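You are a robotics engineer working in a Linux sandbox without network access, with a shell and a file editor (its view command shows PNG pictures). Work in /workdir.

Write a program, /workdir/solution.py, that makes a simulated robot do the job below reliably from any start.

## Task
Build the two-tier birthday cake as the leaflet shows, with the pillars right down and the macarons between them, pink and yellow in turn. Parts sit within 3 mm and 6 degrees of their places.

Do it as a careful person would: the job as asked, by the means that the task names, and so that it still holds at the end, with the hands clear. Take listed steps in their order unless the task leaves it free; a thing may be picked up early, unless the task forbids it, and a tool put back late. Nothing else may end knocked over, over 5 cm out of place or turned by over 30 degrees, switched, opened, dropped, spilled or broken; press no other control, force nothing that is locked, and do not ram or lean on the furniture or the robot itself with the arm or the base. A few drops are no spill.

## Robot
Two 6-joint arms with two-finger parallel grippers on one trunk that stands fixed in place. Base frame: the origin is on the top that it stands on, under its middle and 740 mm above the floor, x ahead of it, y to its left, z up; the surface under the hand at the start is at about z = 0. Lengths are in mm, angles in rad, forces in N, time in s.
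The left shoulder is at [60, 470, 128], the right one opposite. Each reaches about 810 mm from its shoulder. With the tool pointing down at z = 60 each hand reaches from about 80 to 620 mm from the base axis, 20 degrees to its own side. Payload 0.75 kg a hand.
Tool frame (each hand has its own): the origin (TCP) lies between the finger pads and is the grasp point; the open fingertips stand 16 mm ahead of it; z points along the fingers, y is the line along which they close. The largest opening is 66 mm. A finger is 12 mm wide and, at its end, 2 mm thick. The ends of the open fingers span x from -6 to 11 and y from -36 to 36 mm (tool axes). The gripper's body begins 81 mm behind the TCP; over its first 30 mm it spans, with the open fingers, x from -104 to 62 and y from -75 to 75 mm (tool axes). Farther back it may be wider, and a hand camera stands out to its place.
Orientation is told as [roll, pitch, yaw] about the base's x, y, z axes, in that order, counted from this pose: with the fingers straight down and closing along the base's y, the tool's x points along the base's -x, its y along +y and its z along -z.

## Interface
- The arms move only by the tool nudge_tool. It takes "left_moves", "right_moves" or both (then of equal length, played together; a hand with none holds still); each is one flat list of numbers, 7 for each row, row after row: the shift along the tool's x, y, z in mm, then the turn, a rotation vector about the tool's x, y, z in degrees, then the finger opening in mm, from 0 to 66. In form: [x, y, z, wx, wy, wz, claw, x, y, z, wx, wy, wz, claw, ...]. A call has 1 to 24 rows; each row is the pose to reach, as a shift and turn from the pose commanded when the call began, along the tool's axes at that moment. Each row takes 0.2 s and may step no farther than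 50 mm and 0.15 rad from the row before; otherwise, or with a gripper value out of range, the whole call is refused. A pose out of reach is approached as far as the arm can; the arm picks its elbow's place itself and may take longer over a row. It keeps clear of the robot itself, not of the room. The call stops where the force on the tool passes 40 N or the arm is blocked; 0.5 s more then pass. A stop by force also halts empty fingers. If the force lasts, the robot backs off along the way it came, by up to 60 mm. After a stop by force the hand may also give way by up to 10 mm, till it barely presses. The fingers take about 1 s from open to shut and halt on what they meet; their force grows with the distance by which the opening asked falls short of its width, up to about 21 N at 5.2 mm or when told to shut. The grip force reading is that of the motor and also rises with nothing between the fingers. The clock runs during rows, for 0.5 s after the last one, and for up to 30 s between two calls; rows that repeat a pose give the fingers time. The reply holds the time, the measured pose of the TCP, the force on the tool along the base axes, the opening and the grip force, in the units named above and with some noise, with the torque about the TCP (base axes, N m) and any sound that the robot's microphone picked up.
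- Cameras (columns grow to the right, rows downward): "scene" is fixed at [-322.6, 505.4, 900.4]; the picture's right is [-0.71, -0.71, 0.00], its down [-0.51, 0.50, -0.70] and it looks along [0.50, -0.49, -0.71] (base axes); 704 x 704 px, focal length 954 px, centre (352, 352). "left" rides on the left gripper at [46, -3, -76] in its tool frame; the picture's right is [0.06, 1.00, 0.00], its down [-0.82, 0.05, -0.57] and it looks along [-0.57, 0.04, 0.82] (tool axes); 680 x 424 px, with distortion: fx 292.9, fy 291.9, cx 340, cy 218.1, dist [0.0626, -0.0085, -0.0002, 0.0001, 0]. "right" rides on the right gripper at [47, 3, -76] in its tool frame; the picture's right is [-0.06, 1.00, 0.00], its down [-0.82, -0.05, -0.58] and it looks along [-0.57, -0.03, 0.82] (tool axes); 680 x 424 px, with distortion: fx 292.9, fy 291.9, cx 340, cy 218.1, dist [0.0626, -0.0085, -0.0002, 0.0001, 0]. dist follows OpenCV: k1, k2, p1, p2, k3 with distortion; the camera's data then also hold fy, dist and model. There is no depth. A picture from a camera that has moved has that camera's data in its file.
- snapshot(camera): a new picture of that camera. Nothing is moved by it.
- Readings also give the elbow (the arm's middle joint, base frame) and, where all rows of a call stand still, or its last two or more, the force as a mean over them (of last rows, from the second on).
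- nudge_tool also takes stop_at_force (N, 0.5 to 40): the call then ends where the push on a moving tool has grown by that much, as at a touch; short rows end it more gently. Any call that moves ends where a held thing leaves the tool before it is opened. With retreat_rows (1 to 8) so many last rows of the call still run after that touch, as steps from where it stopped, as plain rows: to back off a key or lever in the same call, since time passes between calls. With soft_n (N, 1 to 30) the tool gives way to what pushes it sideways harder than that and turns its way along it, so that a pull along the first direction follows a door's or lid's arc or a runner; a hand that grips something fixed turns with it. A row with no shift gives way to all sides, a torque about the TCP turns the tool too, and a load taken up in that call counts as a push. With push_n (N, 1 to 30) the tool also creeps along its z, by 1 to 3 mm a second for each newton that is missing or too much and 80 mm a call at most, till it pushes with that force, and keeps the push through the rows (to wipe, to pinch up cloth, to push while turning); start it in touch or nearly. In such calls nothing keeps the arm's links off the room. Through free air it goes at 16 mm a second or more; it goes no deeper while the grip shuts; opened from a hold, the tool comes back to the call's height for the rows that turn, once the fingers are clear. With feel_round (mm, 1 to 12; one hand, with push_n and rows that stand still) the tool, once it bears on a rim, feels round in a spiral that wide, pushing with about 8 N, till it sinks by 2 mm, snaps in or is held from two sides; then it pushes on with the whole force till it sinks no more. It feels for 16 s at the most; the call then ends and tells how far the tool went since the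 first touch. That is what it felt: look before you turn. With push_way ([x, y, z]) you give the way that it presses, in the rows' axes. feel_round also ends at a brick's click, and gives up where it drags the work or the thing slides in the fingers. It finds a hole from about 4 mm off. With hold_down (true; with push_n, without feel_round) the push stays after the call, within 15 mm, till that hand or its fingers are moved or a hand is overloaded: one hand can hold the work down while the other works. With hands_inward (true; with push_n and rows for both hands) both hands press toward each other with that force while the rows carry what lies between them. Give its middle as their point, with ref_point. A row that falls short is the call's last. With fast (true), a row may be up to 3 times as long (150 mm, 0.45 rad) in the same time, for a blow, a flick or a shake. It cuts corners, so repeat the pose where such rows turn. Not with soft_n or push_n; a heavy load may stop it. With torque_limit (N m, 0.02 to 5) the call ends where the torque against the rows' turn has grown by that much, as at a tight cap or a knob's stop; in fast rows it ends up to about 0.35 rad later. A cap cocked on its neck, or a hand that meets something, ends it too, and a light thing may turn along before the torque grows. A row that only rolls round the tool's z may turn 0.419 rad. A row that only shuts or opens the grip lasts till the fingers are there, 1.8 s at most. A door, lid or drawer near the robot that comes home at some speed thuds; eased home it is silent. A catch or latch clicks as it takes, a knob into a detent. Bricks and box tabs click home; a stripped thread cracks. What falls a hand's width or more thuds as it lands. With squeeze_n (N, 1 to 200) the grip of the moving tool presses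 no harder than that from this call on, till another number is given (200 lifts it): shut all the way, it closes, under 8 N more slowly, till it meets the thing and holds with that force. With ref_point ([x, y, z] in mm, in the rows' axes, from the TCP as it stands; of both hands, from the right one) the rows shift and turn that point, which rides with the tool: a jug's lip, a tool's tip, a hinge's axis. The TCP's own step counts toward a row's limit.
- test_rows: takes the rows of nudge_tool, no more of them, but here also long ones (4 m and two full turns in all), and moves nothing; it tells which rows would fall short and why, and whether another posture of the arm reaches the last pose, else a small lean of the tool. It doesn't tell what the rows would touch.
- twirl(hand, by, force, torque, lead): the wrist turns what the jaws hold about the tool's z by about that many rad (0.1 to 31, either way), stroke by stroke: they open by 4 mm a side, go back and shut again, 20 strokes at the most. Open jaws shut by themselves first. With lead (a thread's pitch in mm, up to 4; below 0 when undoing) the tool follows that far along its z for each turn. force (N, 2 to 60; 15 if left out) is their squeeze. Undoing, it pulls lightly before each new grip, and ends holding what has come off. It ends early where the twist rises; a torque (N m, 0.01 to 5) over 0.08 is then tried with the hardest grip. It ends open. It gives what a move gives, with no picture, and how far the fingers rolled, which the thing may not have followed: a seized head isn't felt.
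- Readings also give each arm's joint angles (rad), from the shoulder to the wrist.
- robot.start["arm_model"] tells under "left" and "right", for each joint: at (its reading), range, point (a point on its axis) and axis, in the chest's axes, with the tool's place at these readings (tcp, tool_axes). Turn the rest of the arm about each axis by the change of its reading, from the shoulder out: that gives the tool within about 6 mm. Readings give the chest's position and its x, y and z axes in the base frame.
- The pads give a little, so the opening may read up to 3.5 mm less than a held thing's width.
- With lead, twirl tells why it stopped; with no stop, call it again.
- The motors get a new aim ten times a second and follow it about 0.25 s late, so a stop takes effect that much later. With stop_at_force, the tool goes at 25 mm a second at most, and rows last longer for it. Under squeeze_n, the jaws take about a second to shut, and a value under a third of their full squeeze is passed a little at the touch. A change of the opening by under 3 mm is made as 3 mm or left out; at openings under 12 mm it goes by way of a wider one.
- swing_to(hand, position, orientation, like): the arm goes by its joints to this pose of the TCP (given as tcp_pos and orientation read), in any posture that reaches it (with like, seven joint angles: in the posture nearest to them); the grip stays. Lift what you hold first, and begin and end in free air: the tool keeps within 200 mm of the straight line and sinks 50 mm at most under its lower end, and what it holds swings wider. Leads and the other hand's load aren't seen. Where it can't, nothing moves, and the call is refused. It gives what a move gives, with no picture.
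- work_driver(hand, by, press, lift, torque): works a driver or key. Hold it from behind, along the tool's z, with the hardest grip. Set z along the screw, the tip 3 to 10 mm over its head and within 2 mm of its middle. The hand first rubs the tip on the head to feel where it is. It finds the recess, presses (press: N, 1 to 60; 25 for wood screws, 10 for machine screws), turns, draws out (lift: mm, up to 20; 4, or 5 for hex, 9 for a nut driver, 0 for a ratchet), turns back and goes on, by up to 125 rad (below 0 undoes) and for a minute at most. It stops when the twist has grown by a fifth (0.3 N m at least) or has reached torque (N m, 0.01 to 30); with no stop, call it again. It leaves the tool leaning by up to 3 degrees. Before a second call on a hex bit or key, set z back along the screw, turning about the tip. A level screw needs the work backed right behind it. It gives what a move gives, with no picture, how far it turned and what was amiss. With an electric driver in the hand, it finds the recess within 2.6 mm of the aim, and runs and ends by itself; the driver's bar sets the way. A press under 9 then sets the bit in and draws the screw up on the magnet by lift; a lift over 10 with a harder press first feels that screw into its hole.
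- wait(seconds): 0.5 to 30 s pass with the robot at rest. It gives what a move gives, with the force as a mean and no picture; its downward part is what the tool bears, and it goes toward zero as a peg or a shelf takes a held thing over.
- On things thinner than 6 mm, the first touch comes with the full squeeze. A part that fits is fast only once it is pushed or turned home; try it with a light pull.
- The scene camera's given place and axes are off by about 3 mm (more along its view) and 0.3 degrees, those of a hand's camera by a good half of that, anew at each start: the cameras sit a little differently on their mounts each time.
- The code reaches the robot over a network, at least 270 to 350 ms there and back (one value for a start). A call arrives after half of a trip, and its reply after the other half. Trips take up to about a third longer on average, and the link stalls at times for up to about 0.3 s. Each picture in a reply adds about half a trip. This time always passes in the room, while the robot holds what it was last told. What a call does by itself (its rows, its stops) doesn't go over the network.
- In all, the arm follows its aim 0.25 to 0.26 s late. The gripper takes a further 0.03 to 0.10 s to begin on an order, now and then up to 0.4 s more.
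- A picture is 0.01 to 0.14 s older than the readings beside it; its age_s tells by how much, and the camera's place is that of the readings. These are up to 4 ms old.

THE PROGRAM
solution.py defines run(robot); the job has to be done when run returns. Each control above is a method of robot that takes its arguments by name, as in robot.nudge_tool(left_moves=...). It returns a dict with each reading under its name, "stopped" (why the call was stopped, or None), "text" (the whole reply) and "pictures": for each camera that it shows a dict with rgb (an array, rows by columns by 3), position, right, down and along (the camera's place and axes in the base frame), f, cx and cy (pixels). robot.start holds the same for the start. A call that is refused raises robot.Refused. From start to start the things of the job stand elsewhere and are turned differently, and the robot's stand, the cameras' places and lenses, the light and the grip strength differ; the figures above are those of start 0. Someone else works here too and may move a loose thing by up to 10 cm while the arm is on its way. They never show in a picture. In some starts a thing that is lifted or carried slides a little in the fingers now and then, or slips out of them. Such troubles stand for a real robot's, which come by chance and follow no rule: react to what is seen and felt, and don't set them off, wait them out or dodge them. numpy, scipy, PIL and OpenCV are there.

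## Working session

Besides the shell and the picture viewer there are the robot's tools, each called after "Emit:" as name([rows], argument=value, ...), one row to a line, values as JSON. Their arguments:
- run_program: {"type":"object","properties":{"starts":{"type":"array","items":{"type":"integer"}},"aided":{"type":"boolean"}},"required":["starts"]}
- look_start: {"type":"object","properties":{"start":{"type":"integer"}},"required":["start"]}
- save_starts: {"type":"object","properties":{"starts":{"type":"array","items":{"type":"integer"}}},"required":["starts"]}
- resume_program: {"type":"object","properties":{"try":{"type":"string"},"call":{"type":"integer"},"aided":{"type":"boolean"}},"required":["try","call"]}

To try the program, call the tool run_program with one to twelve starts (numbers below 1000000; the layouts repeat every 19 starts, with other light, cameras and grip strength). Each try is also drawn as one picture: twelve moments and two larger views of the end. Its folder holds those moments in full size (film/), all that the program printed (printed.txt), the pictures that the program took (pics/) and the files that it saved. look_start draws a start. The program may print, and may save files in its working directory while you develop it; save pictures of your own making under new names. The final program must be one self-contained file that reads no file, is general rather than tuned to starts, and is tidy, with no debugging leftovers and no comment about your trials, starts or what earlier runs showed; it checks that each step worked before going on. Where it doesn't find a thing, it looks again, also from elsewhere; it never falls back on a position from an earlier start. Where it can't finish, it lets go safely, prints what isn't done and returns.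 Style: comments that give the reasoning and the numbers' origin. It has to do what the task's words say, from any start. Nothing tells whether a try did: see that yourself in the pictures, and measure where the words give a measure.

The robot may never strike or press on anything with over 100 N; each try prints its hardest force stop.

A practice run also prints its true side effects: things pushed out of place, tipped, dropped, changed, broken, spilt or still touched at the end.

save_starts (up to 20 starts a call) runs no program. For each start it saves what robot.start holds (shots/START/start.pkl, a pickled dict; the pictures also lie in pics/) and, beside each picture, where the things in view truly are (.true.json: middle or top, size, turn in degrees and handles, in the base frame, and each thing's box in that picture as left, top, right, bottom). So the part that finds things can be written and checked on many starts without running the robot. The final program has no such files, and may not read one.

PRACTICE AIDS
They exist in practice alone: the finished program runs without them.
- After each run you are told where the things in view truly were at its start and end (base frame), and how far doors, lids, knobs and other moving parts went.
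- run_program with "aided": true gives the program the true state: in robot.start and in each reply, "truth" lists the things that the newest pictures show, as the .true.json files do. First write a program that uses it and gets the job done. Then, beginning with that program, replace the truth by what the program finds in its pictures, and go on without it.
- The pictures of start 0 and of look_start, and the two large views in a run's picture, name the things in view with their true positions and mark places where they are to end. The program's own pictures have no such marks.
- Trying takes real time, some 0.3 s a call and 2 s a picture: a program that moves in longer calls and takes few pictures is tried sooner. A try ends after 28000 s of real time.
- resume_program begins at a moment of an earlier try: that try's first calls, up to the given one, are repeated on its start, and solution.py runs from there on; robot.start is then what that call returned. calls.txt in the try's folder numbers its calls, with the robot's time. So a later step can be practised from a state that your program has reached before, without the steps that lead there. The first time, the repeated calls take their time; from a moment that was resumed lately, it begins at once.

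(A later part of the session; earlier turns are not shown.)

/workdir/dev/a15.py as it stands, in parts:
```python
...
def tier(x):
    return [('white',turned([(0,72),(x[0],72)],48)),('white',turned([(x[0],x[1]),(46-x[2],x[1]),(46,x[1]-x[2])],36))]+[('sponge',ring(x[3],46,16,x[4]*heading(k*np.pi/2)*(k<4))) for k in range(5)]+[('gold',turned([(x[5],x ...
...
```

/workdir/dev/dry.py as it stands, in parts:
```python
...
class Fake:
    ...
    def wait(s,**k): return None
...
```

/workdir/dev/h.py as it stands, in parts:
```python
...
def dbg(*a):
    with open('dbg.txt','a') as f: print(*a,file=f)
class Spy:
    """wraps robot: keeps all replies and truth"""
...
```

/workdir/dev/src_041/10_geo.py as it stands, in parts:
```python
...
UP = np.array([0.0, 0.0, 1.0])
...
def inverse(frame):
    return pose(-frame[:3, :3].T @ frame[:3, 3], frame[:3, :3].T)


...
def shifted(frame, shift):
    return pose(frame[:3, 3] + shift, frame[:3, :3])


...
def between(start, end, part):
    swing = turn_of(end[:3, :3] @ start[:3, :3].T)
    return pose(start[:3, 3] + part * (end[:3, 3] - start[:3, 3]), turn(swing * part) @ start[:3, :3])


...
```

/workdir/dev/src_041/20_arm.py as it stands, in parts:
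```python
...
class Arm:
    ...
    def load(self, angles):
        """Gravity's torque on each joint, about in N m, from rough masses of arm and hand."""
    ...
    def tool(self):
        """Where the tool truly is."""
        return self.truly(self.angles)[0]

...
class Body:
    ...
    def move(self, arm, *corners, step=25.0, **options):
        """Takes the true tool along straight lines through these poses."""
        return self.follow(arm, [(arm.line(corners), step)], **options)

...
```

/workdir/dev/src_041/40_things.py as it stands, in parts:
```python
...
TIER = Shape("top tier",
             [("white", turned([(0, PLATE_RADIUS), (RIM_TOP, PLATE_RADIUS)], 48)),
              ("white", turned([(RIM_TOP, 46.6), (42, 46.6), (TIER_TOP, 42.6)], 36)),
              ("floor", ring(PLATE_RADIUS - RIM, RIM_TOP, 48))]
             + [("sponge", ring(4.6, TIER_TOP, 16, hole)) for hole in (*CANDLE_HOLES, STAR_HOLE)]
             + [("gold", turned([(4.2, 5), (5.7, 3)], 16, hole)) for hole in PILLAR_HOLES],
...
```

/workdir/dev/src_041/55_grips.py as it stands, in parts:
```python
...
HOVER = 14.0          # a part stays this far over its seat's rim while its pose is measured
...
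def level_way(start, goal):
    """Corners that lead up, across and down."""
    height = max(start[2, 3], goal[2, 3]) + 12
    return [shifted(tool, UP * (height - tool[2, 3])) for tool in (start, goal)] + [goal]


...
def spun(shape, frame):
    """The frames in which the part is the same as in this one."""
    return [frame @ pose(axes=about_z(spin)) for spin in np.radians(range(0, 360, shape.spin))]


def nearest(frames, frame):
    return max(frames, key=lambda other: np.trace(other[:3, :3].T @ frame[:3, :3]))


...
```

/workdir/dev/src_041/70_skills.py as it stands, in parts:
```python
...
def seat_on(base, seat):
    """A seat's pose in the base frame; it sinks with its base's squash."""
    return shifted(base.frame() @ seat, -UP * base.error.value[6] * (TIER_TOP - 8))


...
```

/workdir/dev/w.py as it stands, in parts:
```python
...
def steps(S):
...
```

View /workdir/runs/041_start78/film.png

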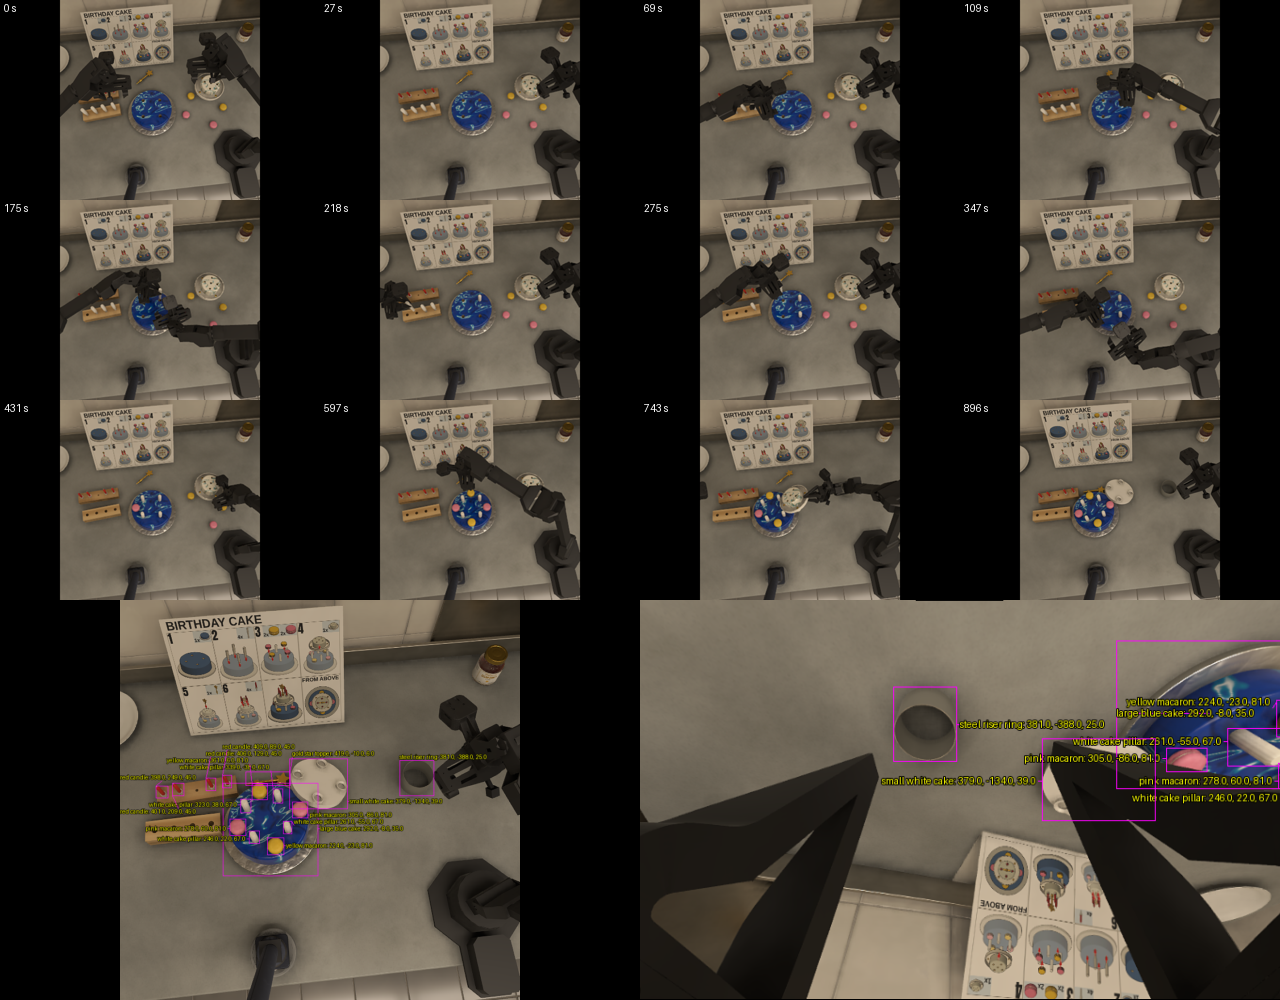

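```bash
cd /workdir; sed -n '/PICK tier/,$p' runs/041_start78/dbg.txt | cut -c1-250 | uniq -c | head -60; sed -n '340,375p' runs/041_start78/calls.txt | cut -c1-260; ls runs/041_start78 | grep -E '^p03[4-7]' | tr '\n' ' '; ls runs/041_start78/film
```

```text
      1 PICK tier right 5.902086497321422 85.9547760318684 1.0 call 333 657.5
      1    strength 20.4 4.851722960585705
      1       close rec068.pkl
      1       fit067 top tier 0.85
      1       close rec069.pkl
      1       fit068 top tier 0.82
      1    around [-0.38 -0.22 -0.4 ] TRUE [380.0, -386.0, 69.0] tilt 0 yaw -110.0 est-true [5.4 1.7 4. ]
      1    held droop 5.4 gap 12.2
      1       gauge rec070.pkl 
      1       hyp  0.77
      1       fit069 top tier 0.77
      1       slip [ 0.8  -0.83  0.49] [ 0.76  0.09 -0.35] gap 12.2
      1    seen droop 5.4 squash 0.170 TRUE [382.0, -389.0, 101.0] tilt 5 yaw -110.0 est-true [5.1 2.2 5.3]
      1    ~~MOVED small white cake [ 340. -254.  141.] by 146 call 352
      1    ~~MOVED pink macaron [278.  60.  80.] by 81 call 353
      1    ~~MOVED pink macaron [307. -73.  85.] by 52 call 353
      1    ~~MOVED pillar block [306. 196.  18.] by 45 call 353
      1    ~~MOVED large blue cake [292.  -9.  35.] by 83 call 353
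      1    ~~MOVED white cake pillar [340. -39.  67.] by 17 call 353
      1    ~~MOVED white cake pillar [261. -55.  67.] by 8 call 353
      1    ~~MOVED white cake pillar [323.  36.  67.] by 49 call 353
      1    ~~MOVED white cake pillar [246.  21.  67.] by 71 call 353
      1    ~~MOVED small white cake [ 322. -102.  134.] by 153 call 353
      1    ~~MOVED yellow macaron [224. -24.  81.] by 62 call 353
      1    ~~MOVED yellow macaron [361.   5.  81.] by 102 call 353
      1 !!! SETBACK the top tier has slipped out call 357 t 718.2
      1    ~~MOVED pink macaron [306. -86.  81.] by 14 call 358
      5    (no travel) the right arm has no free way
      1       test large cake [299.31 -87.59  -0.01] -2 [0.01 0.42 0.34 0.5  0.6  0.   0.   0.32 0.  ]
      1    cand [297.  -9.] -30 0.34
      1    cand [267.  12.] 23 0.32
      1    cand [321.  18.] 15 0.28
      1    cand [288.   9.] -45 0.27
      1    cand [246.   3.] 7 0.25
      1    cand [249.  24.] 15 0.24
      1       test large cake [292.6   -7.63  -0.  ] -24 [0.47 0.07 0.   0.04 0.   0.   0.   0.   0.  ]
      1       test large cake [281.43  10.12  -0.  ] 24 [0.04 0.12 0.4  0.   0.1  0.   0.   0.   0.  ]
      1       test large cake [307.71  30.89  -0.  ] -2 [0.01 0.08 0.02 0.12 0.01 0.   0.   0.   0.  ]
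      1       test large cake [292.94  -0.41  -0.  ] -72 [0.16 0.41 0.62 0.23 0.04 0.   0.   0.32 0.  ]
      1       test large cake [241.22   7.05  -0.  ] 9 [0.   0.09 0.   0.   0.04 0.   0.   0.   0.  ]
      1       test large cake [242.76  28.05  -0.  ] 12 [0.   0.   0.   0.08 0.19 0.   0.   0.   0.  ]
      1    LOST large cake 0.26718138946399816
      1       test leaflet [570.1  -20.07   0.  ] 2 [0.82]
      1       test candle block [404.25 172.33   0.  ] -85 [0.82 0.72 0.69 0.61 0.53]
      1       test candle [398.55 252.13   4.  ] -85 [0.73]
      1       test candle [401.77 212.02   4.  ] -85 [0.73]
      1       test candle [407.78 131.99   4.  ] -85 [0.6]
      1       test candle [411.4  91.5   4. ] -85 [0.55]
      1       test pillar block [308.22 154.24  -0.  ] -88 [0.53]
      1    cand [309. 201.] -90 0.77
      1    cand [312. 180.] -90 0.58
      1    cand [309. 222.] -90 0.58
      1    cand [312. 159.] -90 0.50
      1    cand [309. 243.] -90 0.47
      1    cand [312. 138.] -90 0.41
      1       test pillar block [306.65 201.5   -0.  ] -88 [0.91]
      1       test star [456.5  -21.02   8.  ] 39 [0.74]
      1 === STEP 8 call 370 t 750.1 real 1137 cpu 116
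      1    ~~MOVED small white cake [529. -96. 129.] by 207 call 370
      1    ~~MOVED cake leaflet [672. -19. 133.] by 14 call 371
340 676.2 s nudge_tool
341 676.5 s snapshot
342 677.1 s snapshot
343 679.6 s nudge_tool
344 681.7 s nudge_tool
345 685.4 s nudge_tool
346 687.8 s wait
347 691.2 s nudge_tool
348 694.6 s nudge_tool
349 696.9 s wait
350 697.3 s snapshot
351 697.9 s snapshot
352 703.9 s nudge_tool
353 709.0 s nudge_tool
354 714.0 s nudge_tool
355 718.2 s nudge_tool
356 718.5 s snapshot
357 719.1 s snapshot
358 720.8 s wait
359 724.5 s nudge_tool
360 729.0 s nudge_tool
361 729.4 s snapshot
362 733.4 s nudge_tool
363 733.8 s snapshot
364 739.3 s nudge_tool
365 739.6 s snapshot
366 743.2 s nudge_tool
367 743.6 s snapshot
368 746.6 s nudge_tool
369 747.1 s snapshot
370 750.1 s nudge_tool
371 767.7 s nudge_tool
372 770.9 s nudge_tool
373 772.0 s swing_to
374 773.3 s wait
375 778.5 s nudge_tool
p0341.png p0342.png p0350.png p0351.png p0356.png p0357.png p0361.png p0363.png p0365.png p0367.png p0369.png p0377.png p0379.png 00_0s.png
01_27s.png
02_69s.png
03_109s.png
04_175s.png
05_218s.png
06_275s.png
07_347s.png
08_431s.png
09_597s.png
10_743s.png
11_896s.png
```

```bash
cd /workdir; cat src/50_moves.py; grep -n "TIER\b" src/40_things.py | head; sed -n '/def lifting/,$p' src/55_grips.py
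```

```text
# ------------------------------------------------------------------------------------------------
# Getting about and looking, among the things that are known
# ------------------------------------------------------------------------------------------------

TRAVEL_GAP = 22.0         # fast moves cut corners by up to a centimetre
SIGHT_PIXEL = (340, 125)  # a spot of a hand's picture that the open fingers leave a wide field around


class Trouble(Exception):
    """A step did not work out; the message says how."""


def aimed(arm, target, distance, yaw, lean, pixel=SIGHT_PIXEL):
    """The tool's pose from which its camera has the target at this distance and pixel."""
    axes = tool_axes(yaw, lean)
    ray = unit([(pixel[0] - 340) / 292, (pixel[1] - 218) / 292, 1])
    return pose(target - axes @ apply(arm.camera, ray * distance), axes)


def backed(tool, way):
    return tool @ pose([0, 0, -way])


def lifts(arm, angles):
    """A posture, and ever higher ones: straight up from it, or raised by the shoulder."""
    higher = [posture for rise in (60, 140, 260) for posture in (
        arm.solve(shifted(arm.truly(angles)[0], UP * rise), angles), angles - np.eye(6)[1] * rise / 450)]
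    return [angles] + [posture for posture in higher if arm.at_ease(posture, 0.0)]


def coarse(balls):
    """Fewer and larger balls that still hold a hand's fingers."""
    fine = balls[:, 3] < 2
    return np.vstack([balls[fine][::7] + [0, 0, 0, 5], balls[~fine]])


def behind(eye, targets, balls):
    """Which targets are hidden by balls, these being taken a little larger to close the gaps between them."""
    ways = targets - eye
    parts = np.clip((balls[:, :3] - eye) @ ways.T / np.sum(ways ** 2, axis=1), 0, 1)
    return (np.linalg.norm(eye + parts[..., None] * ways - balls[:, None, :3], axis=2) < balls[:, 3:] + 2.5).any(axis=0)


class Scene(Body):
    """The arms among the things."""

    def __init__(self, robot):
        super().__init__(robot)
        self.things = [Thing(FIXTURES, np.eye(4))]

    def room(self, without=(), balls=None):
        """What stands about; what a hand holds counts as part of that arm."""
        return Room([thing for thing in self.things if thing not in without and thing.holder not in self.arms], balls)

    def balls(self, arm, angles=None):
        load = moved(arm.held.local, thing_balls(arm.held.shape)) if arm.held else None
        return arm_balls(arm, arm.angles if angles is None else angles, max(arm.gap, arm.opening), load)

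    def gap(self, arm, angles, room):
        """An arm's clearance in a posture; 8 mm from itself are as good as the full gap from the room."""
        return min(room.gap(self.balls(arm, angles)), arm.own_gap(angles) + TRAVEL_GAP - 8)

    def rest_posture(self, arm):
        """High on the arm's own side, out of the other's way."""
        side = np.sign(arm.shoulder[1])
        return arm.posture(pose([265, side * 385, 290], tool_axes(-side * 0.4, 0.15)))

    def way_out(self, arm, angles, room):
        """Postures along up to three straight lines that lead from a tight spot into the open.

        They go up or back along the fingers, and sideways only where that gains nothing.
        """
        way, gap = [angles], self.gap(arm, angles, room)
        least = min(gap, 6) - 1.5
        aside = [(unit(heading(k * np.pi / 4) + UP * slope), 0.6) for slope in (0.6, 0) for k in range(8)]
        for _ in range(3):
            tool, found = arm.truly(way[-1])[0], (0.3, (way, gap))
            for direction, worth in [(UP, 1), (unit(UP - tool[:3, 2]), 1), (-tool[:3, 2], 1)] + aside:
                longer, free = way, gap
                for distance in range(12, 140, 12):
                    if least < free < TRAVEL_GAP + 3 and found[0] < (TRAVEL_GAP + 3 - gap) * worth - distance / 150:
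                        goal = shifted(tool, direction * distance)
                        longer = longer + [arm.solve(goal, longer[-1])]
                        at_ease = span(arm.truly(longer[-1])[0], goal) < 1 and arm.at_ease(longer[-1], 0.0)
                        free = self.gap(arm, longer[-1], room) if at_ease else least
                        gain = min(free, TRAVEL_GAP + 3) - gap
                        found = best([found, (gain * worth - distance / 150, (longer, free))])
            if found[1][0] is way:
                break
            way, gap = found[1]
        return way

    def route(self, arm, goal, room):
        """Legs that lead to the goal clear of the room: slowly out, across, and slowly in.

        The way across is straight in the joints, or rises at its ends.
        """
        leaving, arriving = self.way_out(arm, arm.angles, room), self.way_out(arm, goal, room)[::-1]
        start, end = leaving[-1], arriving[0]
        gaps = [self.gap(arm, angles, room) for angles in (start, end)]
        ups, downs = lifts(arm, start), lifts(arm, end)
        pairs = sorted(itertools.product(range(len(ups)), range(len(downs))), key=sum)
        for detour, (first, last) in itertools.product(([], [self.rest_posture(arm)]), pairs):
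            way = [start, ups[first], *detour, downs[last], end]
            postures = arm.paced(way, 16.0)
            # Near both ends the way cannot be freer than the ends themselves are.
            steps = np.arange(len(postures))
            needs = np.minimum(TRAVEL_GAP - 2.5, np.minimum(0.7 * gaps[0] + steps, 0.7 * gaps[1] + steps[::-1]) - 1)
            if all(self.gap(arm, postures[k], room) >= needs[k] for k in np.argsort(steps % 4, kind="stable")):
                return [leg for leg in ((leaving, 15.0), (way, 40.0), (arriving, 12.0)) if len(leg[0]) > 1]
        return None

    def travel(self, arm, goal, priority=True):
        """Takes an arm to a pose or a posture. With priority it sends the other to rest if that is in the way."""
        arm.bias = np.zeros(6)
        if goal.ndim == 2:
            tool, seed = goal, arm.posture(goal)
            goal = arm.solve(tool, self.rest_posture(arm) if seed is None else seed)
            if span(arm.truly(goal)[0], tool) > 3 or not arm.at_ease(goal, 0.0):
                raise Trouble(f"the {arm.side} arm does not reach there")
        other, there = self.other(arm), self.balls(arm, goal)
        for _ in range(2):
            room = self.room(balls=coarse(self.balls(other)))
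            legs = self.route(arm, goal, room) if room.gap(there) > min(self.room().gap(there) - 1, 12) else None
            if legs is not None or not priority:
                break
            self.rest(other, priority=False)
        if legs is None or arm.keeps_level:
            raise Trouble(f"the {arm.side} arm has no free way")
        if not self.follow(arm, legs):
            raise Trouble(f"the {arm.side} arm was held up on its way")

    def try_travel(self, arm, goal, priority=True):
        try:
            self.travel(arm, goal, priority)
        except Trouble as trouble:
            dbg('   (no travel)', trouble)
            return False
        return True

    def rest(self, arm, priority=True):
        if np.abs(arm.angles - self.rest_posture(arm)).max() > 0.1 and not arm.keeps_level:
            self.travel(arm, self.rest_posture(arm), priority)

    def post(self, arm, targets, liking, distances, busy=()):
        """Takes an arm to where it sees most of the targets, as well liked by `liking(line of sight)` as can be.

        `busy` is the postures that the other arm will take meanwhile; the first is the one for the
        pictures. Returns whether there was such a place.
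        """
        targets, other = np.atleast_2d(targets), self.other(arm)
        taken = [arm_balls(other, angles, max(other.gap, other.opening)) for angles in (*busy, other.angles)]
        room, middle, choices = self.room(balls=coarse(np.vstack(taken)) if busy else None), targets.mean(axis=0), []
        for distance, yaw, lean in itertools.product(distances, np.radians(range(-180, 180, 15)), np.arange(7) * 0.2):
            tool = aimed(arm, middle, distance, yaw, lean)
            angles, eye = arm.posture(tool), apply(tool, arm.camera[:3, 3])
            seen = 0 if angles is None else np.mean(room.in_sight(eye, targets) & ~behind(eye, targets, taken[0]))
            if seen > 0.3:
                effort = 0.15 * np.abs(angles - arm.angles).max() + 0.004 * distance + 0.2 * abs(angles[3])
                choices.append((effort - 3 * min(seen, 0.8) - liking(unit(middle - eye)), angles))
        posts = (angles for _, angles in sorted(choices, key=lambda choice: choice[0])
                 if self.gap(arm, angles, room) > TRAVEL_GAP + 6)
        return any(self.try_travel(arm, angles, not busy) for angles in itertools.islice(posts, 0, 12, 3))

    def match(self, views, things, reaches, also=()):
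        """Fits things to views, leaving out what is hidden, and the holes that have a rod in them."""
        for thing in things:
            rods = [other.local[:2, 3] for other in self.things if other.holder is thing and other.local[2, 3] < 30]
            thing.pieces = [(kind, corners) for kind, corners in thing.shape.pieces
                            if kind != "sponge" or all(length(corners.mean(axis=0)[:2] - rod) > 6 for rod in rods)]
        return fit(views, things, reaches, also, Room(list(dict.fromkeys(self.things + things))))

    def measure(self, views, things, reaches=(12, 7, 4, 2)):
        """Fits things to views from where the arms are. These keep what the views tell about them."""
        tally = self.match(views, things, reaches)
        for view in views:
            view.arm.bias = view.error.value.copy()
        return tally


56:TIER = Shape("top tier",
64:TIER.marks = TIER.pieces[1:2] + TIER.pieces[3:]       # the plate's floor is as grey as the work top
def lifting(level):
    """The tool's poses that take the plate off its ring, for the level pose that would hold it there.

    Held level, the hand's rail would be in the work top. So it starts dipped, and comes level as it
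    rises; the rim rolls 2 mm deeper into the fingers meanwhile. The fingers shut 1.5 mm above the
    rim's middle, so that the lower one meets the plate first and the upper one cannot tip it.
    """
    rim, across = apply(level, RIM_IN_HAND), np.cross(UP, level[:3, 2])
    tools = []
    for rise, dip in ((0, 20), (6, 17), (12, 13), (18, 9), (26, 5), (40, 0)):
        axes = turn(across * np.radians(dip)) @ level[:3, :3]
        tools.append(pose(rim + UP * (rise + 1.5) - axes @ (RIM_IN_HAND + [0, 0, 1.75]), axes))
    return tools


def level_way(start, goal):
    """Corners that lead up, across and down."""
    height = max(start[2, 3], goal[2, 3]) + 12
    return [shifted(tool, UP * (height - tool[2, 3])) for tool in (start, goal)] + [goal]


def grips_of(shape):
    return rod_grips(shape) if shape in RODS else plate_grips() if shape is TIER else macaron_grips()


def spun(shape, frame):
    """The frames in which the part is the same as in this one."""
    return [frame @ pose(axes=about_z(spin)) for spin in np.radians(range(0, 360, shape.spin))]


def nearest(frames, frame):
    return max(frames, key=lambda other: np.trace(other[:3, :3].T @ frame[:3, :3]))


def is_lying(frame):
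    return frame[2, 2] < 0.5


def firmness(shape, grip):
    """A part is steered best when it is held low, and seen by the hand's camera at a small lean."""
    lean = np.arctan2(-grip[2, 0], -grip[2, 2])
    if shape in RODS:
        return -1.5 * abs(lean - 0.5) - 0.02 * (apply(grip, PAD)[2] - shape.spike)
    return -2 * abs(lean - 0.1)


def ease(arm, room, stations):
    """How well an arm fits at (tool pose, opening) stations: their least clearance, less its strain.

    It counts as a strain too if the hand's camera cannot see what is between the fingers at the first of them.
    """
    postures = []
    for tool, _ in stations:
        postures.append(arm.posture(tool))
        if postures[-1] is None or np.abs(postures[-1] - postures[-2:][0]).max() > 1.0:
            return -np.inf
    gap = ENOUGH_GAP
    for angles, (_, opening) in zip(postures, stations):
        gap = min(gap, room.gap(arm_balls(arm, angles, opening)))
        if gap < 1.0:
            return -np.inf
    # Small moves come out coarse near the straight wrist, and with the wrist rolled far round.
    strain = 6 * max(0.0, 0.7 - min(angles[4] for angles in postures)) + 0.5 * abs(postures[0][3]) + 0.2 * abs(postures[0][5])
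    strain += 0.35 * max(0.0, 8 - min(arm.own_gap(angles) for angles in postures))
    tool, opening = stations[0]
    between_fingers = apply(tool, PAD + np.outer(np.linspace(-0.4, 0.4, 5), [0, opening, 0]))
    strain += 6 * np.mean(~room.in_sight(apply(tool, arm.camera[:3, 3]), between_fingers))
    # What has gone wrong from one side is rather tried from another, some 20 degrees off at least.
    return gap - strain - 4 * sum(any(span(tool, spot) < 100 for tool, _ in stations) for spot in arm.shunned)


def taking(thing, grip):
    """The tool's pose for a grip, drawn back where the fingers would go into what the part lies on."""
    tool, level = thing.frame() @ grip, CAKE_TOP * (getattr(thing.holder, "shape", None) is CAKE)
    return backed(tool, max(0.0, level + 0.5 - lowest_finger(tool)) / max(-tool[2, 2], 0.3))


def raised(tool):
    """Fingers that are meant to come near to what a part lies on are judged higher up."""
    return shifted(tool, 7 * UP)


def best_pick(arm, room, thing, grip):
    """The ease and the tool's pose of the best way round to take a part with this grip."""
    shape, choices = thing.shape, []
    for frame in spun(shape, np.eye(4)):
        tool, wide = taking(thing, frame @ grip), shape.width + PLAY
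        stations = [(backed(tool, way), wide) for way in np.linspace(0, LOOK_OFF, 5)[1:]]
        if is_lying(thing.frame()):
            if abs(tool[2, 1]) < 0.34 and tool[2, 2] < -0.6:
                choices.append((ease(arm, room, [(raised(tool), wide)] + stations) + 4 * tool[2, 2] ** 2 - 8 * abs(tool[2, 1]) - 4, tool))
        else:
            stations = [(tool if shape.spike else raised(tool), wide), (shifted(tool, UP * (shape.spike + 20)), shape.width)] + stations
            choices.append((ease(arm, room, stations), tool))
    return best(choices)


def best_setting(arm, room, shape, seat, grip):
    """The ease and the part's pose of the best way round to set it down with this grip."""
    choices = []
    for frame in spun(shape, seat):
        tool, rise, wide = frame @ grip, shape.spike + HOVER, shape.width + PLAY
        stations = [(tool if shape.spike else raised(tool), wide), (shifted(tool, UP * rise), shape.width + 2),
                    (backed(tool, STAND_OFF), wide), (backed(tool, STAND_OFF / 2), wide),
                    (shifted(tool, UP * (rise + 7) / 2), shape.width + 2)]
        choices.append((ease(arm, room, stations), frame))
    return best(choices)


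def best_carrying(arm, room, frame, seat):
    """The ease and the grip with which an arm best takes the tier from this pose to its seat."""
    choices = []
    for grip in plate_grips():
        for start in spun(TIER, frame):
            lift, end = lifting(start @ grip), nearest(spun(TIER, seat), start) @ grip
            high, over, _ = level_way(lift[-1], shifted(end, UP * (TIER.spike + HOVER)))
            tools = [backed(lift[0], LOOK_OFF), lift[0], lift[-1], *(between(high, over, k / 4) for k in range(5)),
                     end, backed(end, OFF_THE_PLATE)]
            score = ease(arm, room, [(tool, OPEN_FOR_PLATE) for tool in tools]) - 4 * abs(grip[1, 2])
            choices.append((score, inverse(frame) @ start @ grip))
    return best(choices)
```

```bash
cd /workdir; python3 - <<'E'
import cv2,numpy as np
d='runs/041_start78/'
ims=[cv2.imread(d+'p%04d.png'%n) for n in (350,351,356,357)]
cv2.imwrite('v/a.jpg',np.vstack([np.hstack(ims[:2]),np.hstack(ims[2:])]))
E
cat src/20_arm.py | sed -n '/^class Body/,$p'; cat dev/e23.py | head -40
```

```text
class Body:
    """Both arms: turns true poses into rows, and pictures into views."""

    def __init__(self, robot):
        self.robot = robot
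        self.left, self.right = self.arms = Arm("left", robot.start), Arm("right", robot.start)

    def other(self, arm):
        return self.right if arm is self.left else self.left

    def take(self, reply):
        for arm in self.arms:
            arm.read(reply)
        return reply

    def anchor(self, arm):
        """Rows count from the commanded pose, which no reading tells; a swing to the spot sets it."""
        arm.way = np.zeros(6)
        arm.command = arm.angles + arm.lead(arm.angles, arm.way)
        goal = arm.chain(arm.command)[0]
        orientation = Rotation.from_matrix(goal[:3, :3] @ FINGERS_DOWN).as_euler("xyz")
        try:
            self.take(self.robot.swing_to(hand=arm.side, position=goal[:3, 3].tolist(), orientation=orientation.tolist(),
                                          like=np.insert(arm.angles, 2, 0.0).tolist()))
        except self.robot.Refused:
            # It refuses in touch with things. After a stop there, the robot counts from the measured pose.
            arm.command = arm.angles.copy()

    def play(self, arm, commands, **options):
        """Sends an arm's joint commands as rows. Returns whether they ran to the end."""
        rows = [arm.command]
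        for command in commands:
            # A row may step 50 mm and 0.15 rad at most.
            jump = inverse(arm.chain(rows[-1])[0]) @ arm.chain(command)[0]
            parts = int(max(length(jump[:3, 3]) / 46, length(turn_of(jump)) / 0.138)) + 1
            rows += list(np.linspace(rows[-1], command, parts + 1)[1:])
        for batch in np.array_split(rows[1:], -(-len(rows[1:]) // 24)):
            shifts = [inverse(arm.chain(arm.command)[0]) @ arm.chain(row)[0] for row in batch]
            moves = [float(v) for shift in shifts for v in (*shift[:3, 3], *np.degrees(turn_of(shift)), arm.opening)]
            reply = self.take(self.robot.nudge_tool(**{arm.side + "_moves": moves}, **options))
            arm.command = batch[-1]
            sagged = arm.chain(arm.command - arm.lead(arm.angles, np.zeros(6)))[0]
            if reply["stopped"] or "out of reach" in reply["text"] or span(arm.read_pose, sagged) > ASTRAY:
                dbg('   STOPPED', reply['stopped'], self.robot.n)
                self.anchor(arm)
                return False
        return True

    def follow(self, arm, legs, **options):
        """Takes an arm along legs of (postures, mm a row). Returns whether it ran to the end."""
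        before = arm.angles
        plan, arm.way = arm.commands(np.vstack([arm.paced(*leg) for leg in legs]))
        if not self.play(arm, plan, **options):
            return False
        arm.learn(before)
        return True

    def move(self, arm, *corners, step=25.0, **options):
        """Takes the true tool along straight lines through these poses."""
        return self.follow(arm, [(arm.line(corners), step)], **options)

    def settle(self, arm, goal, point=(0, 0, 0), sideways=0.8, upright=2.0, tries=5):
        """Corrects until a point of the tool is this near to its place. Returns what is left."""
        for attempt in range(tries + 1):
            miss = apply(goal, point) - apply(arm.tool, point)
            if attempt == tries or (length(miss[:2]) <= sideways and abs(miss[2]) <= upright):
                return miss
            self.move(arm, goal, step=12.0)

    def grip(self, arm, opening, **options):
        """Works the fingers alone. A limit on their squeeze lasts until another is given."""
        arm.opening = opening
        self.play(arm, [arm.command], **options)

    def look(self, arm, worker=None):
        """A view with the robot masked out. To the working hand, its work is nearer than the other arm."""
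        picture = self.robot.snapshot(camera=arm.side)["pictures"][arm.side]
        arm.note_mount(picture)
        view = View(picture, arm)
        for body in arm_bodies(arm, True) + ([] if arm is worker else arm_bodies(self.other(arm), False)):
            view.cover(body)
        return view


def run(robot):
    R=Spy(robot); S=Builder(R)
    def state(tag):
        T=R.truth
        dbg('STATE',tag,'tier',[(t['centre'],t['tilt'],t['yaw'],t['size']) for t in T.get('small white cake',[])],'riser',[(t['centre'],t['tilt']) for t in T.get('steel riser ring',[])],'known',S.tier in S.things,R.near(S.tier))
    try:
        for arm in S.arms: S.anchor(arm)
        for arm in S.arms: S.rest(arm)
        S.get_bearings(); S.steps=S.read_leaflet(); S.step=step=S.steps[8]; state('start')
        dbg('leaflet',S.stock[1].place,R.truth.get('cake leaflet'))
        for sq in (3.8,4.2,5.0):
            SQUEEZES[TIER]=sq
            try:
                arm=S.pick_tier(seat_on(step.base,step.seat)); dbg('HELD',sq); S.put_back(arm)
            except Trouble as t:
                dbg('!!! SETBACK',sq,t)
                for arm in S.arms: arm.shunned.append(arm.tool)
            S.recover(); state('after %.1f'%sq); dbg(keep(S))
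    except Exception: dbg(traceback.format_exc()); print(traceback.format_exc()[-500:])
    dbg('END call',R.n,'t',R.t,keep(S))
```

View /workdir/v/a.jpg

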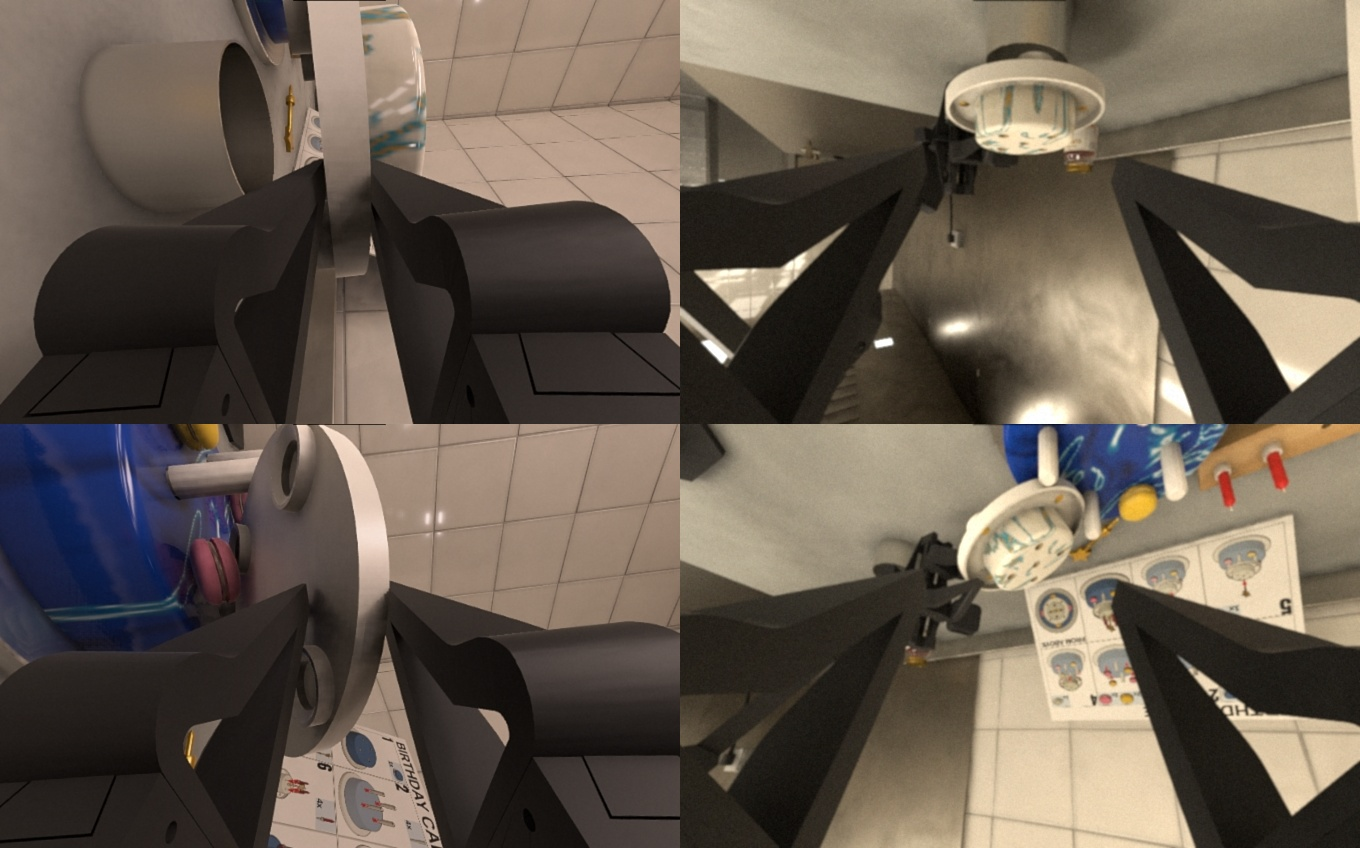

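```bash
cd /workdir; cat > dev/e24.py <<'E'
BATCH=int('24')
def run(robot):
    R=Spy(robot); S,views,things,_=load('/workdir/runs/041_start78/rec070.pkl'); S.robot=R; R.n=351
    for v in views: v.prepare() if hasattr(v,'prepare') else None
    arm=S.right; tier=S.tier
    take=S.take
    def logged(reply):
        t=R.truth.get('small white cake',[{}])[0]
        dbg('REPLY',R.n,reply['time_s'],'tcp',reply['right_tcp_pos'],'gap',reply['right_opening'],'gf',reply['right_gripper_force'],'F',reply['right_contact_force'],'tier',t.get('centre'),t.get('tilt'),t.get('size'),reply['stopped'])
        return take(reply)
    S.take=logged
    try:
        step=S.steps[8]; base=S.cake; seat=step.seat
        frame=nearest(spun(TIER,seat_on(base,seat)),tier.frame()); seat=seat@inverse(seat_on(base,seat))@frame
        goal=shifted(seat_on(base,seat),UP*(TIER.spike+HOVER))@inverse(tier.local)
        way=level_way(arm.tool,goal)
        dbg('way',[w[:3,3] for w in way],arm.tool[:3,3])
        S.move(arm,way[0],step=10.0)
        for k in range(1,9):
            S.move(arm,between(way[0],way[1],k/8),step=10.0)
            if arm.read_gap>16: break
        for k in range(3): S.take(R.wait(seconds=2))
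    except Exception: dbg(traceback.format_exc()); print(traceback.format_exc()[-500:])
E
./build.sh dev/e24.py; sed -n '/^class Arm/,/^class Body/p' src/20_arm.py
```

```text
2283 solution.py
class Arm:
    """Kinematics of one arm, what it truly does, and what it was last told."""

    def __init__(self, side, start):
        model = start["arm_model"][side]
        chest = pose(start["chest position"], squared_up(np.transpose(start["chest axes"])))
        self.side = side
        self.points = apply(chest, np.array(model["point"])[JOINTS])
        self.axes = np.array([unit(chest[:3, :3] @ model["axis"][j]) for j in JOINTS])
        self.zero = np.array(model["at"])[JOINTS]
        self.limits = np.array(model["range"])[JOINTS]
        self.home = chest @ pose(model["tcp"], squared_up(np.transpose(model["tool_axes"])))
        self.shoulder = self.points[1]
        self.wrist = apply(inverse(self.home), self.points[4])
        self.calibration = Unknown(USUAL_CALIBRATION, CALIBRATION_SPREAD)
        self.bias = np.zeros(6)                 # what the last picture showed beyond the calibration
        self.opening = WIDE_OPEN
        self.held = None
        self.hold = None                        # the held part's pose in the tool's frame, and its spread
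        self.gain = 1.0                         # what makes the work top grey in its camera
        self.way = np.zeros(6)                  # the way that each joint last moved
        self.learned = np.zeros((2, 6))         # what the friction model misses, down and up
        self.shunned = []                       # the tool's poses at the setbacks of the present step
        self.read(start)
        self.command = self.angles.copy()
        self.mounts = []
        self.note_mount(start["pictures"][side])

    def read(self, reply):
        side = self.side
        axes = Rotation.from_euler("xyz", reply[side + "_orientation"]).as_matrix() @ FINGERS_DOWN
        self.read_pose = pose(reply[side + "_tcp_pos"], axes)
        # The tool's pose has more digits than the joint angles, so these are taken from it.
        self.angles = self.solve(self.read_pose, np.array(reply[side + "_joint angles"])[JOINTS], self.chain)
        self.squeeze = reply[side + "_gripper_force"]
        # Around a held thing the pads give, and the fingers stand wider than they read.
        self.gap = max(reply[side + "_opening"], self.held.shape.width + 1 if self.held else 0)
        self.read_gap = reply[side + "_opening"]

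    def note_mount(self, picture):
        """The camera's given place on the hand, as the median over the pictures so far."""
        self.mounts.append(six_of(inverse(self.read_pose) @ given_pose(picture)))
        self.mount = small(np.median(self.mounts, axis=0))

    def chain(self, angles):
        """The tool's pose, and a point and the axis of each joint."""
        axes, shift = np.eye(3), np.zeros(3)
        points, lines = np.empty((6, 3)), np.empty((6, 3))
        for j in range(6):
            points[j], lines[j] = axes @ self.points[j] + shift, axes @ self.axes[j]
            step = turn(lines[j] * (angles[j] - self.zero[j]))
            axes, shift = step @ axes, step @ (shift - points[j]) + points[j]
        return pose(shift, axes) @ self.home, points, lines

    def load(self, angles):
        """Gravity's torque on each joint, about in N m, from rough masses of arm and hand."""
        tool, points, lines = self.chain(angles)
        torque = np.zeros(6)
        for middle, mass, last in (((points[1] + points[2]) / 2, 0.8, 2), ((points[2] + points[4]) / 2, 0.7, 3),
                                   (apply(tool, [0, 0, -120]), 0.8, 6)):
            arms = middle - points[:last]
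            torque[:last] += mass * (lines[:last, 1] * arms[:, 0] - lines[:last, 0] * arms[:, 1]) / 100
        return torque

    def offsets(self, angles):
        value = self.calibration.value
        return value[:6] + np.array([0, value[6], value[7], value[8], value[8], 0]) * self.load(angles)

    @property
    def stand(self):
        return np.r_[self.calibration.value[9:11], 0]

    def calibrated(self, angles):
        tool, points, lines = self.chain(angles + self.offsets(angles))
        return shifted(tool, self.stand), points + self.stand, lines

    def truly(self, angles):
        tool, points, lines = self.calibrated(angles)
        return tool @ small(self.bias), points, lines

    @property
    def tool(self):
        """Where the tool truly is."""
        return self.truly(self.angles)[0]

    @property
    def keeps_level(self):
        """The top tier only hangs in the fingers; an arm that has it must not swing about."""
        return self.held is not None and self.held.shape is TIER

    def frame(self, views=()):
        """The tool's pose as the arm's own view among these has it."""
        own = [view for view in views if view.arm is self]
        return own[0].tool if own else self.tool

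    @property
    def camera(self):
        """The camera's true pose in the tool's frame."""
        return self.mount @ small(self.calibration.value[11:])

    def solve(self, goal, seed, model=None):
        """Joint angles near the seed that bring the tool to the goal, or as near as they can."""
        angles = np.array(seed, float)
        weight = np.array([1, 1, 1, 200, 200, 200.0])
        for _ in range(30):
            tool, points, lines = (model or self.truly)(angles)
            miss = np.r_[goal[:3, 3] - tool[:3, 3], turn_of(goal[:3, :3] @ tool[:3, :3].T)] * weight
            if length(miss) < 0.02:
                break
            slope = np.vstack([np.cross(lines, tool[:3, 3] - points).T, lines.T]) * weight[:, None]
            step = np.linalg.solve(slope.T @ slope + np.eye(6), slope.T @ miss)
            angles = np.clip(angles + step * min(1, 0.4 / np.abs(step).max()), *self.limits.T)
        return angles

    def posture(self, goal):
        """The joint angles, elbow up, for a pose of the tool, in closed form; None where the arm is not at ease."""
        wrist = apply(goal, self.wrist) - self.shoulder - self.stand
        upper, fore = self.points[2] - self.shoulder, self.points[4] - self.points[2]
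        if not 150 < length(wrist) < length(upper) + length(fore) or length(wrist[:2]) < 70:
            return None
        bend = np.arccos((wrist @ wrist - upper @ upper - fore @ fore) / (2 * length(upper) * length(fore)))
        steps = np.zeros(6)
        steps[0] = angle_about(self.axes[0], upper + fore, wrist)
        steps[2] = bend - angle_about(self.axes[2], upper, fore)
        swing, elbow = turn(self.axes[0] * steps[0]), turn(self.axes[2] * steps[2])
        steps[1] = angle_about(self.axes[1], upper + elbow @ fore, swing.T @ wrist)
        rest = (swing @ turn(self.axes[1] * steps[1]) @ elbow).T @ goal[:3, :3] @ self.home[:3, :3].T
        steps[4] = np.arccos(np.clip(self.axes[3] @ rest @ self.axes[5], -1, 1)) - self.zero[4]
        pitch = turn(self.axes[4] * steps[4])
        steps[3] = angle_about(self.axes[3], pitch @ self.axes[5], rest @ self.axes[5])
        rest = (turn(self.axes[3] * steps[3]) @ pitch).T @ rest
        steps[5] = angle_about(self.axes[5], self.axes[4], rest @ self.axes[4])
        angles = wrap(self.zero + steps)
        angles -= self.offsets(angles)
        return angles if self.at_ease(angles) else None

    def at_ease(self, angles, margin=0.12):
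        """Clear of the joints' ends, and of a straight elbow or wrist, where joints swing wildly."""
        inside = (angles > self.limits[:, 0] + margin) & (angles < self.limits[:, 1] - margin)
        return inside.all() and angles[2] > LEAST_ELBOW + margin and angles[4] > LEAST_WRIST + margin

    def own_gap(self, angles):
        """The hand's way to where the robot may halt it before its own foot and upper arm; sizes from test_rows."""
        if angles[2] < FOLDED_ELBOW:
            return np.inf
        tool, points, _ = self.chain(angles)
        balls = moved(tool, np.vstack([HAND_BALLS * [1, 1, 1, 1.4], hand_balls(WIDE_OPEN)[::9]]))
        foot = outside(np.linalg.norm(balls[:, :2] - self.shoulder[:2], axis=1) - 116, balls[:, 2] - 100)
        upper_arm = cdist(balls[:, :3], np.linspace(points[1], points[2], 12)).min(axis=1) - 60
        return (np.minimum(foot, upper_arm) - balls[:, 3]).min()

    def line(self, corners, seed=None):
        """The postures along straight lines through these poses, from the seed's posture on."""
        postures = [self.angles if seed is None else seed]
        start = self.truly(postures[0])[0]
        for end in corners:
            count = int(span(start, end) / 20) + 1
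            for k in range(count):
                postures.append(self.solve(between(start, end, (k + 1) / count), postures[-1]))
            start = end
        return postures

    def paced(self, postures, step):
        """Postures along a way, the tool at most `step` mm on from each to the next, easing in and out."""
        fine = np.vstack([postures[0]] + [np.linspace(a, b, int(np.abs(b - a).max() / 0.1) + 2)[1:]
                                          for a, b in zip(postures, postures[1:])])
        tools = [self.chain(angles)[0] for angles in fine]
        legs = np.maximum([span(a, b) for a, b in zip(tools, tools[1:])], 180 * np.abs(np.diff(fine, axis=0)).max(1))
        marks = np.r_[0, np.cumsum(legs + 1e-6)]
        count = int(np.ceil(marks[-1] / step))
        speeds = np.r_[0.5, np.ones(count - 1), 0.6, 0.25] if count > 1 else np.ones(1 + (marks[-1] > 5))
        ways = np.cumsum(speeds) / speeds.sum() * marks[-1]
        return np.transpose([np.interp(ways, marks, column) for column in fine.T])

    def lead(self, angles, way):
        """How far the command has to be ahead of these angles for a joint that moves this way."""
        learned = np.where(way > 0, self.learned[1], np.where(way < 0, self.learned[0], self.learned.mean(0)))
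        return FRICTION * way - SAG * self.load(angles) + learned

    def commands(self, postures):
        """The joint commands under which the arm goes through these postures."""
        aim, way = self.angles.copy(), self.way.copy()
        # A joint that goes on the same way keeps the lead that it has now: if it stuck short of
        # its last aim, it is thereby pushed harder.
        rest = np.clip(self.command - aim - self.lead(aim, way),
                       -0.6 * FRICTION - 0.004 * (way < 0), 0.6 * FRICTION + 0.004 * (way >= 0))
        result = []
        for wanted in postures:
            step = wanted - aim
            moves = np.abs(step) > DEAD_BAND
            rest = np.where(moves & (np.sign(step) != way), 0.0, rest * np.exp(-np.abs(step) / 0.2))
            way, aim = np.where(moves, np.sign(step), way), np.where(moves, wanted, aim)
            result.append(aim + self.lead(aim, way) + rest)
        return result, way

    def learn(self, before):
        """After a free move: note how much lead the joints that did move have turned out to need."""
        miss = self.command - self.angles - self.lead(self.angles, self.way)
        for j in np.flatnonzero(np.abs(self.angles - before) > 0.006):
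            self.learned[int(self.way[j] > 0), j] += 0.3 * np.clip(miss[j], -FRICTION[j], FRICTION[j])


def given_pose(picture):
    return pose(picture["position"], squared_up(np.transpose([picture["right"], picture["down"], picture["along"]])))


def span(start, end):
    """The way between two poses in mm; a turn counts as the arc of a point 280 mm out."""
    return max(length(end[:3, 3] - start[:3, 3]), 280 * length(turn_of(inverse(start) @ end)))


class Body:
```

Emit:
resume_program(try="041_start78", call=351, aided=true)

```text
start 78: the program ran to its end; ended at 714 s after 6 calls; force stops 0; side effects: tc upper is still touched; picture: runs/042_start78/film.png
truly, at the start (base frame, mm): large blue cake middle [292.0, -92.0, 35.0], turned 86.0 degrees; white cake pillar middle [302.0, 218.0, 59.0], turned -84.0 degrees; white cake pillar middle [307.0, 174.0, 59.0], turned -84.0 degrees; white cake pillar middle [312.0, 129.0, 59.0], turned -84.0 degrees; white cake pillar middle [317.0, 84.0, 59.0], turned -84.0 degrees; pink macaron middle [260.0, -258.0, 11.0], turned -117.0 degrees; yellow macaron middle [357.0, -297.0, 11.0], turned -61.0 degrees; pink macaron middle [197.0, -382.0, 11.0], turned -125.0 degrees; yellow macaron middle [281.0, -448.0, 11.0], turned -112.0 degrees; small white cake middle [380.0, -386.0, 69.0], turned -110.0 degrees; red candle middle [406.0, 129.0, 45.0], turned -86.0 degrees; red candle middle [409.0, 89.0, 45.0], turned -86.0 degrees; gold star topper middle [491.0, -70.0, 6.0], turned 39.0 degrees; pillar block middle [309.0, 151.0, 18.0], turned -84.0 degrees; candle block middle [404.0, 169.0, 13.0], turned -86.0 degrees; steel riser ring middle [380.0, -386.0, 25.0], turned -110.0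 degrees
truly, at the end (base frame, mm): large blue cake middle [292.0, -92.0, 35.0], turned 86.0 degrees; white cake pillar middle [334.0, -55.0, 67.0], turned -49.0 degrees; pink macaron middle [297.0, -19.0, 81.0], turned -167.0 degrees; yellow macaron middle [221.0, -86.0, 81.0], turned 33.0 degrees; yellow macaron middle [364.0, -96.0, 81.0], turned -39.0 degrees; small white cake middle [360.0, -309.0, 143.0], turned -108.0 degrees; red candle middle [398.0, 249.0, 45.0], turned -86.0 degrees; red candle middle [401.0, 209.0, 45.0], turned -86.0 degrees; red candle middle [406.0, 129.0, 45.0], turned -86.0 degrees; red candle middle [409.0, 89.0, 45.0], turned -86.0 degrees; gold star topper middle [491.0, -70.0, 6.0], turned 39.0 degrees; steel riser ring middle [381.0, -388.0, 25.0], turned -109.0 degrees; pillar block middle [308.0, 152.0, 18.0], turned -84.0 degrees; lid middle [690.0, -650.0, 93.0], turned -102.0 degrees; cake leaflet middle [659.0, -24.0, 133.0], turned -89.0 degrees; honey jar middle [690.0, -650.0, 48.0], turned -102.0 degrees
```

```bash
cd /workdir; grep -v MOVED runs/042_start78/dbg.txt | cut -c1-300; for d in runs/041_* runs/035_*; do echo $d $(sed -n '/PICK tier/,/=== STEP 9/p' $d/dbg.txt | grep -o 'gap [0-9.]*' | awk '{print $2}' | tr '\n' ' '); done
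```

```text
   ~~TEXT <function Spy.__getattr__.<locals>.g at 0x7f4a136e5940> taken
way [array([ 384.47, -454.7 ,  162.89]), array([ 310.92, -155.32,  162.89]), array([ 310.92, -155.32,  150.89])] [ 384.47 -454.7    96.16]
   ~~TEXT 351 right joints allow a turn about the tool's z of: [3.84, -2.094]
REPLY 352 700.9 tcp [367.7, -444.8, 148.6] gap 12.2 gf 7.3 F [0.4, 0.6, -5.0] tier [382.0, -389.0, 165.0] 5 [144.0, 144.0, 54.0] None
   ~~TEXT 352 right joints allow a turn about the tool's z of: [4.014, -2.094]
REPLY 353 703.0 tcp [356.5, -407.3, 150.6] gap 15.1 gf 7.5 F [1.8, -1.2, -3.0] tier [371.0, -347.0, 157.0] 14 [144.0, 144.0, 54.0] None
   ~~TEXT 353 right joints allow a turn about the tool's z of: [4.014, -2.094]
REPLY 354 705.1 tcp [347.5, -370.4, 150.8] gap 18.9 gf 7.0 F [1.6, -0.3, -4.8] tier [360.0, -310.0, 143.0] 28 [144.0, 144.0, 54.0] None
REPLY 355 707.9 tcp [347.5, -370.1, 151.0] gap 18.9 gf 7.3 F [1.4, -1.3, -3.6] tier [360.0, -310.0, 143.0] 28 [144.0, 144.0, 54.0] None
REPLY 356 710.8 tcp [347.4, -369.9, 151.0] gap 18.9 gf 7.0 F [1.2, -0.8, -3.8] tier [360.0, -310.0, 143.0] 28 [144.0, 144.0, 54.0] None
REPLY 357 713.6 tcp [347.1, -369.6, 150.9] gap 18.9 gf 7.0 F [0.6, -1.2, -4.0] tier [360.0, -309.0, 143.0] 28 [144.0, 144.0, 54.0] None
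runs/041_start76 10.6 10.6 10.6 10.6 10.6
runs/041_start78 12.2 12.2
runs/041_start80 12.2 12.2 12.2 12.2 12.1
runs/041_start82 12.2 12.2 12.2 12.2 12.2
runs/041_start83 15.0 12.7 12.7 12.7 12.7 12.7
runs/041_start85 12.9 12.9 12.9 12.9 12.9 12.9
runs/041_start86 13.2 13.2 13.2 13.2 13.2
runs/041_start88 12.9 12.9 13.1 13.1 13.1
runs/041_start90 12.6 12.6 12.6 12.6 12.6
runs/041_start92 11.2 11.2 11.2 11.2 11.2
runs/041_start93 12.3 12.3 12.3 12.3 12.3
runs/041_start94 11.5 11.5 11.5 11.5 11.1
runs/035_start57 10.6 10.6 10.6 10.6
runs/035_start58 10.6 10.9 10.9 10.9 10.9
runs/035_start59 10.3 14.1 14.2 14.2 14.2
runs/035_start60 13.4 13.7 13.7 13.7 13.7 13.7
runs/035_start61 10.2 10.2 10.2 10.2
runs/035_start62 18.3
runs/035_start63 12.5 12.5 12.5 12.5
runs/035_start64 10.9 10.9 10.9 10.9
runs/035_start65 10.7 11.5 11.5 11.5
runs/035_start68 10.8 10.8 10.8 10.8
runs/035_start70 12.2 12.2 12.2 12.2
runs/035_start72 12.6 12.8 12.6 12.6
```

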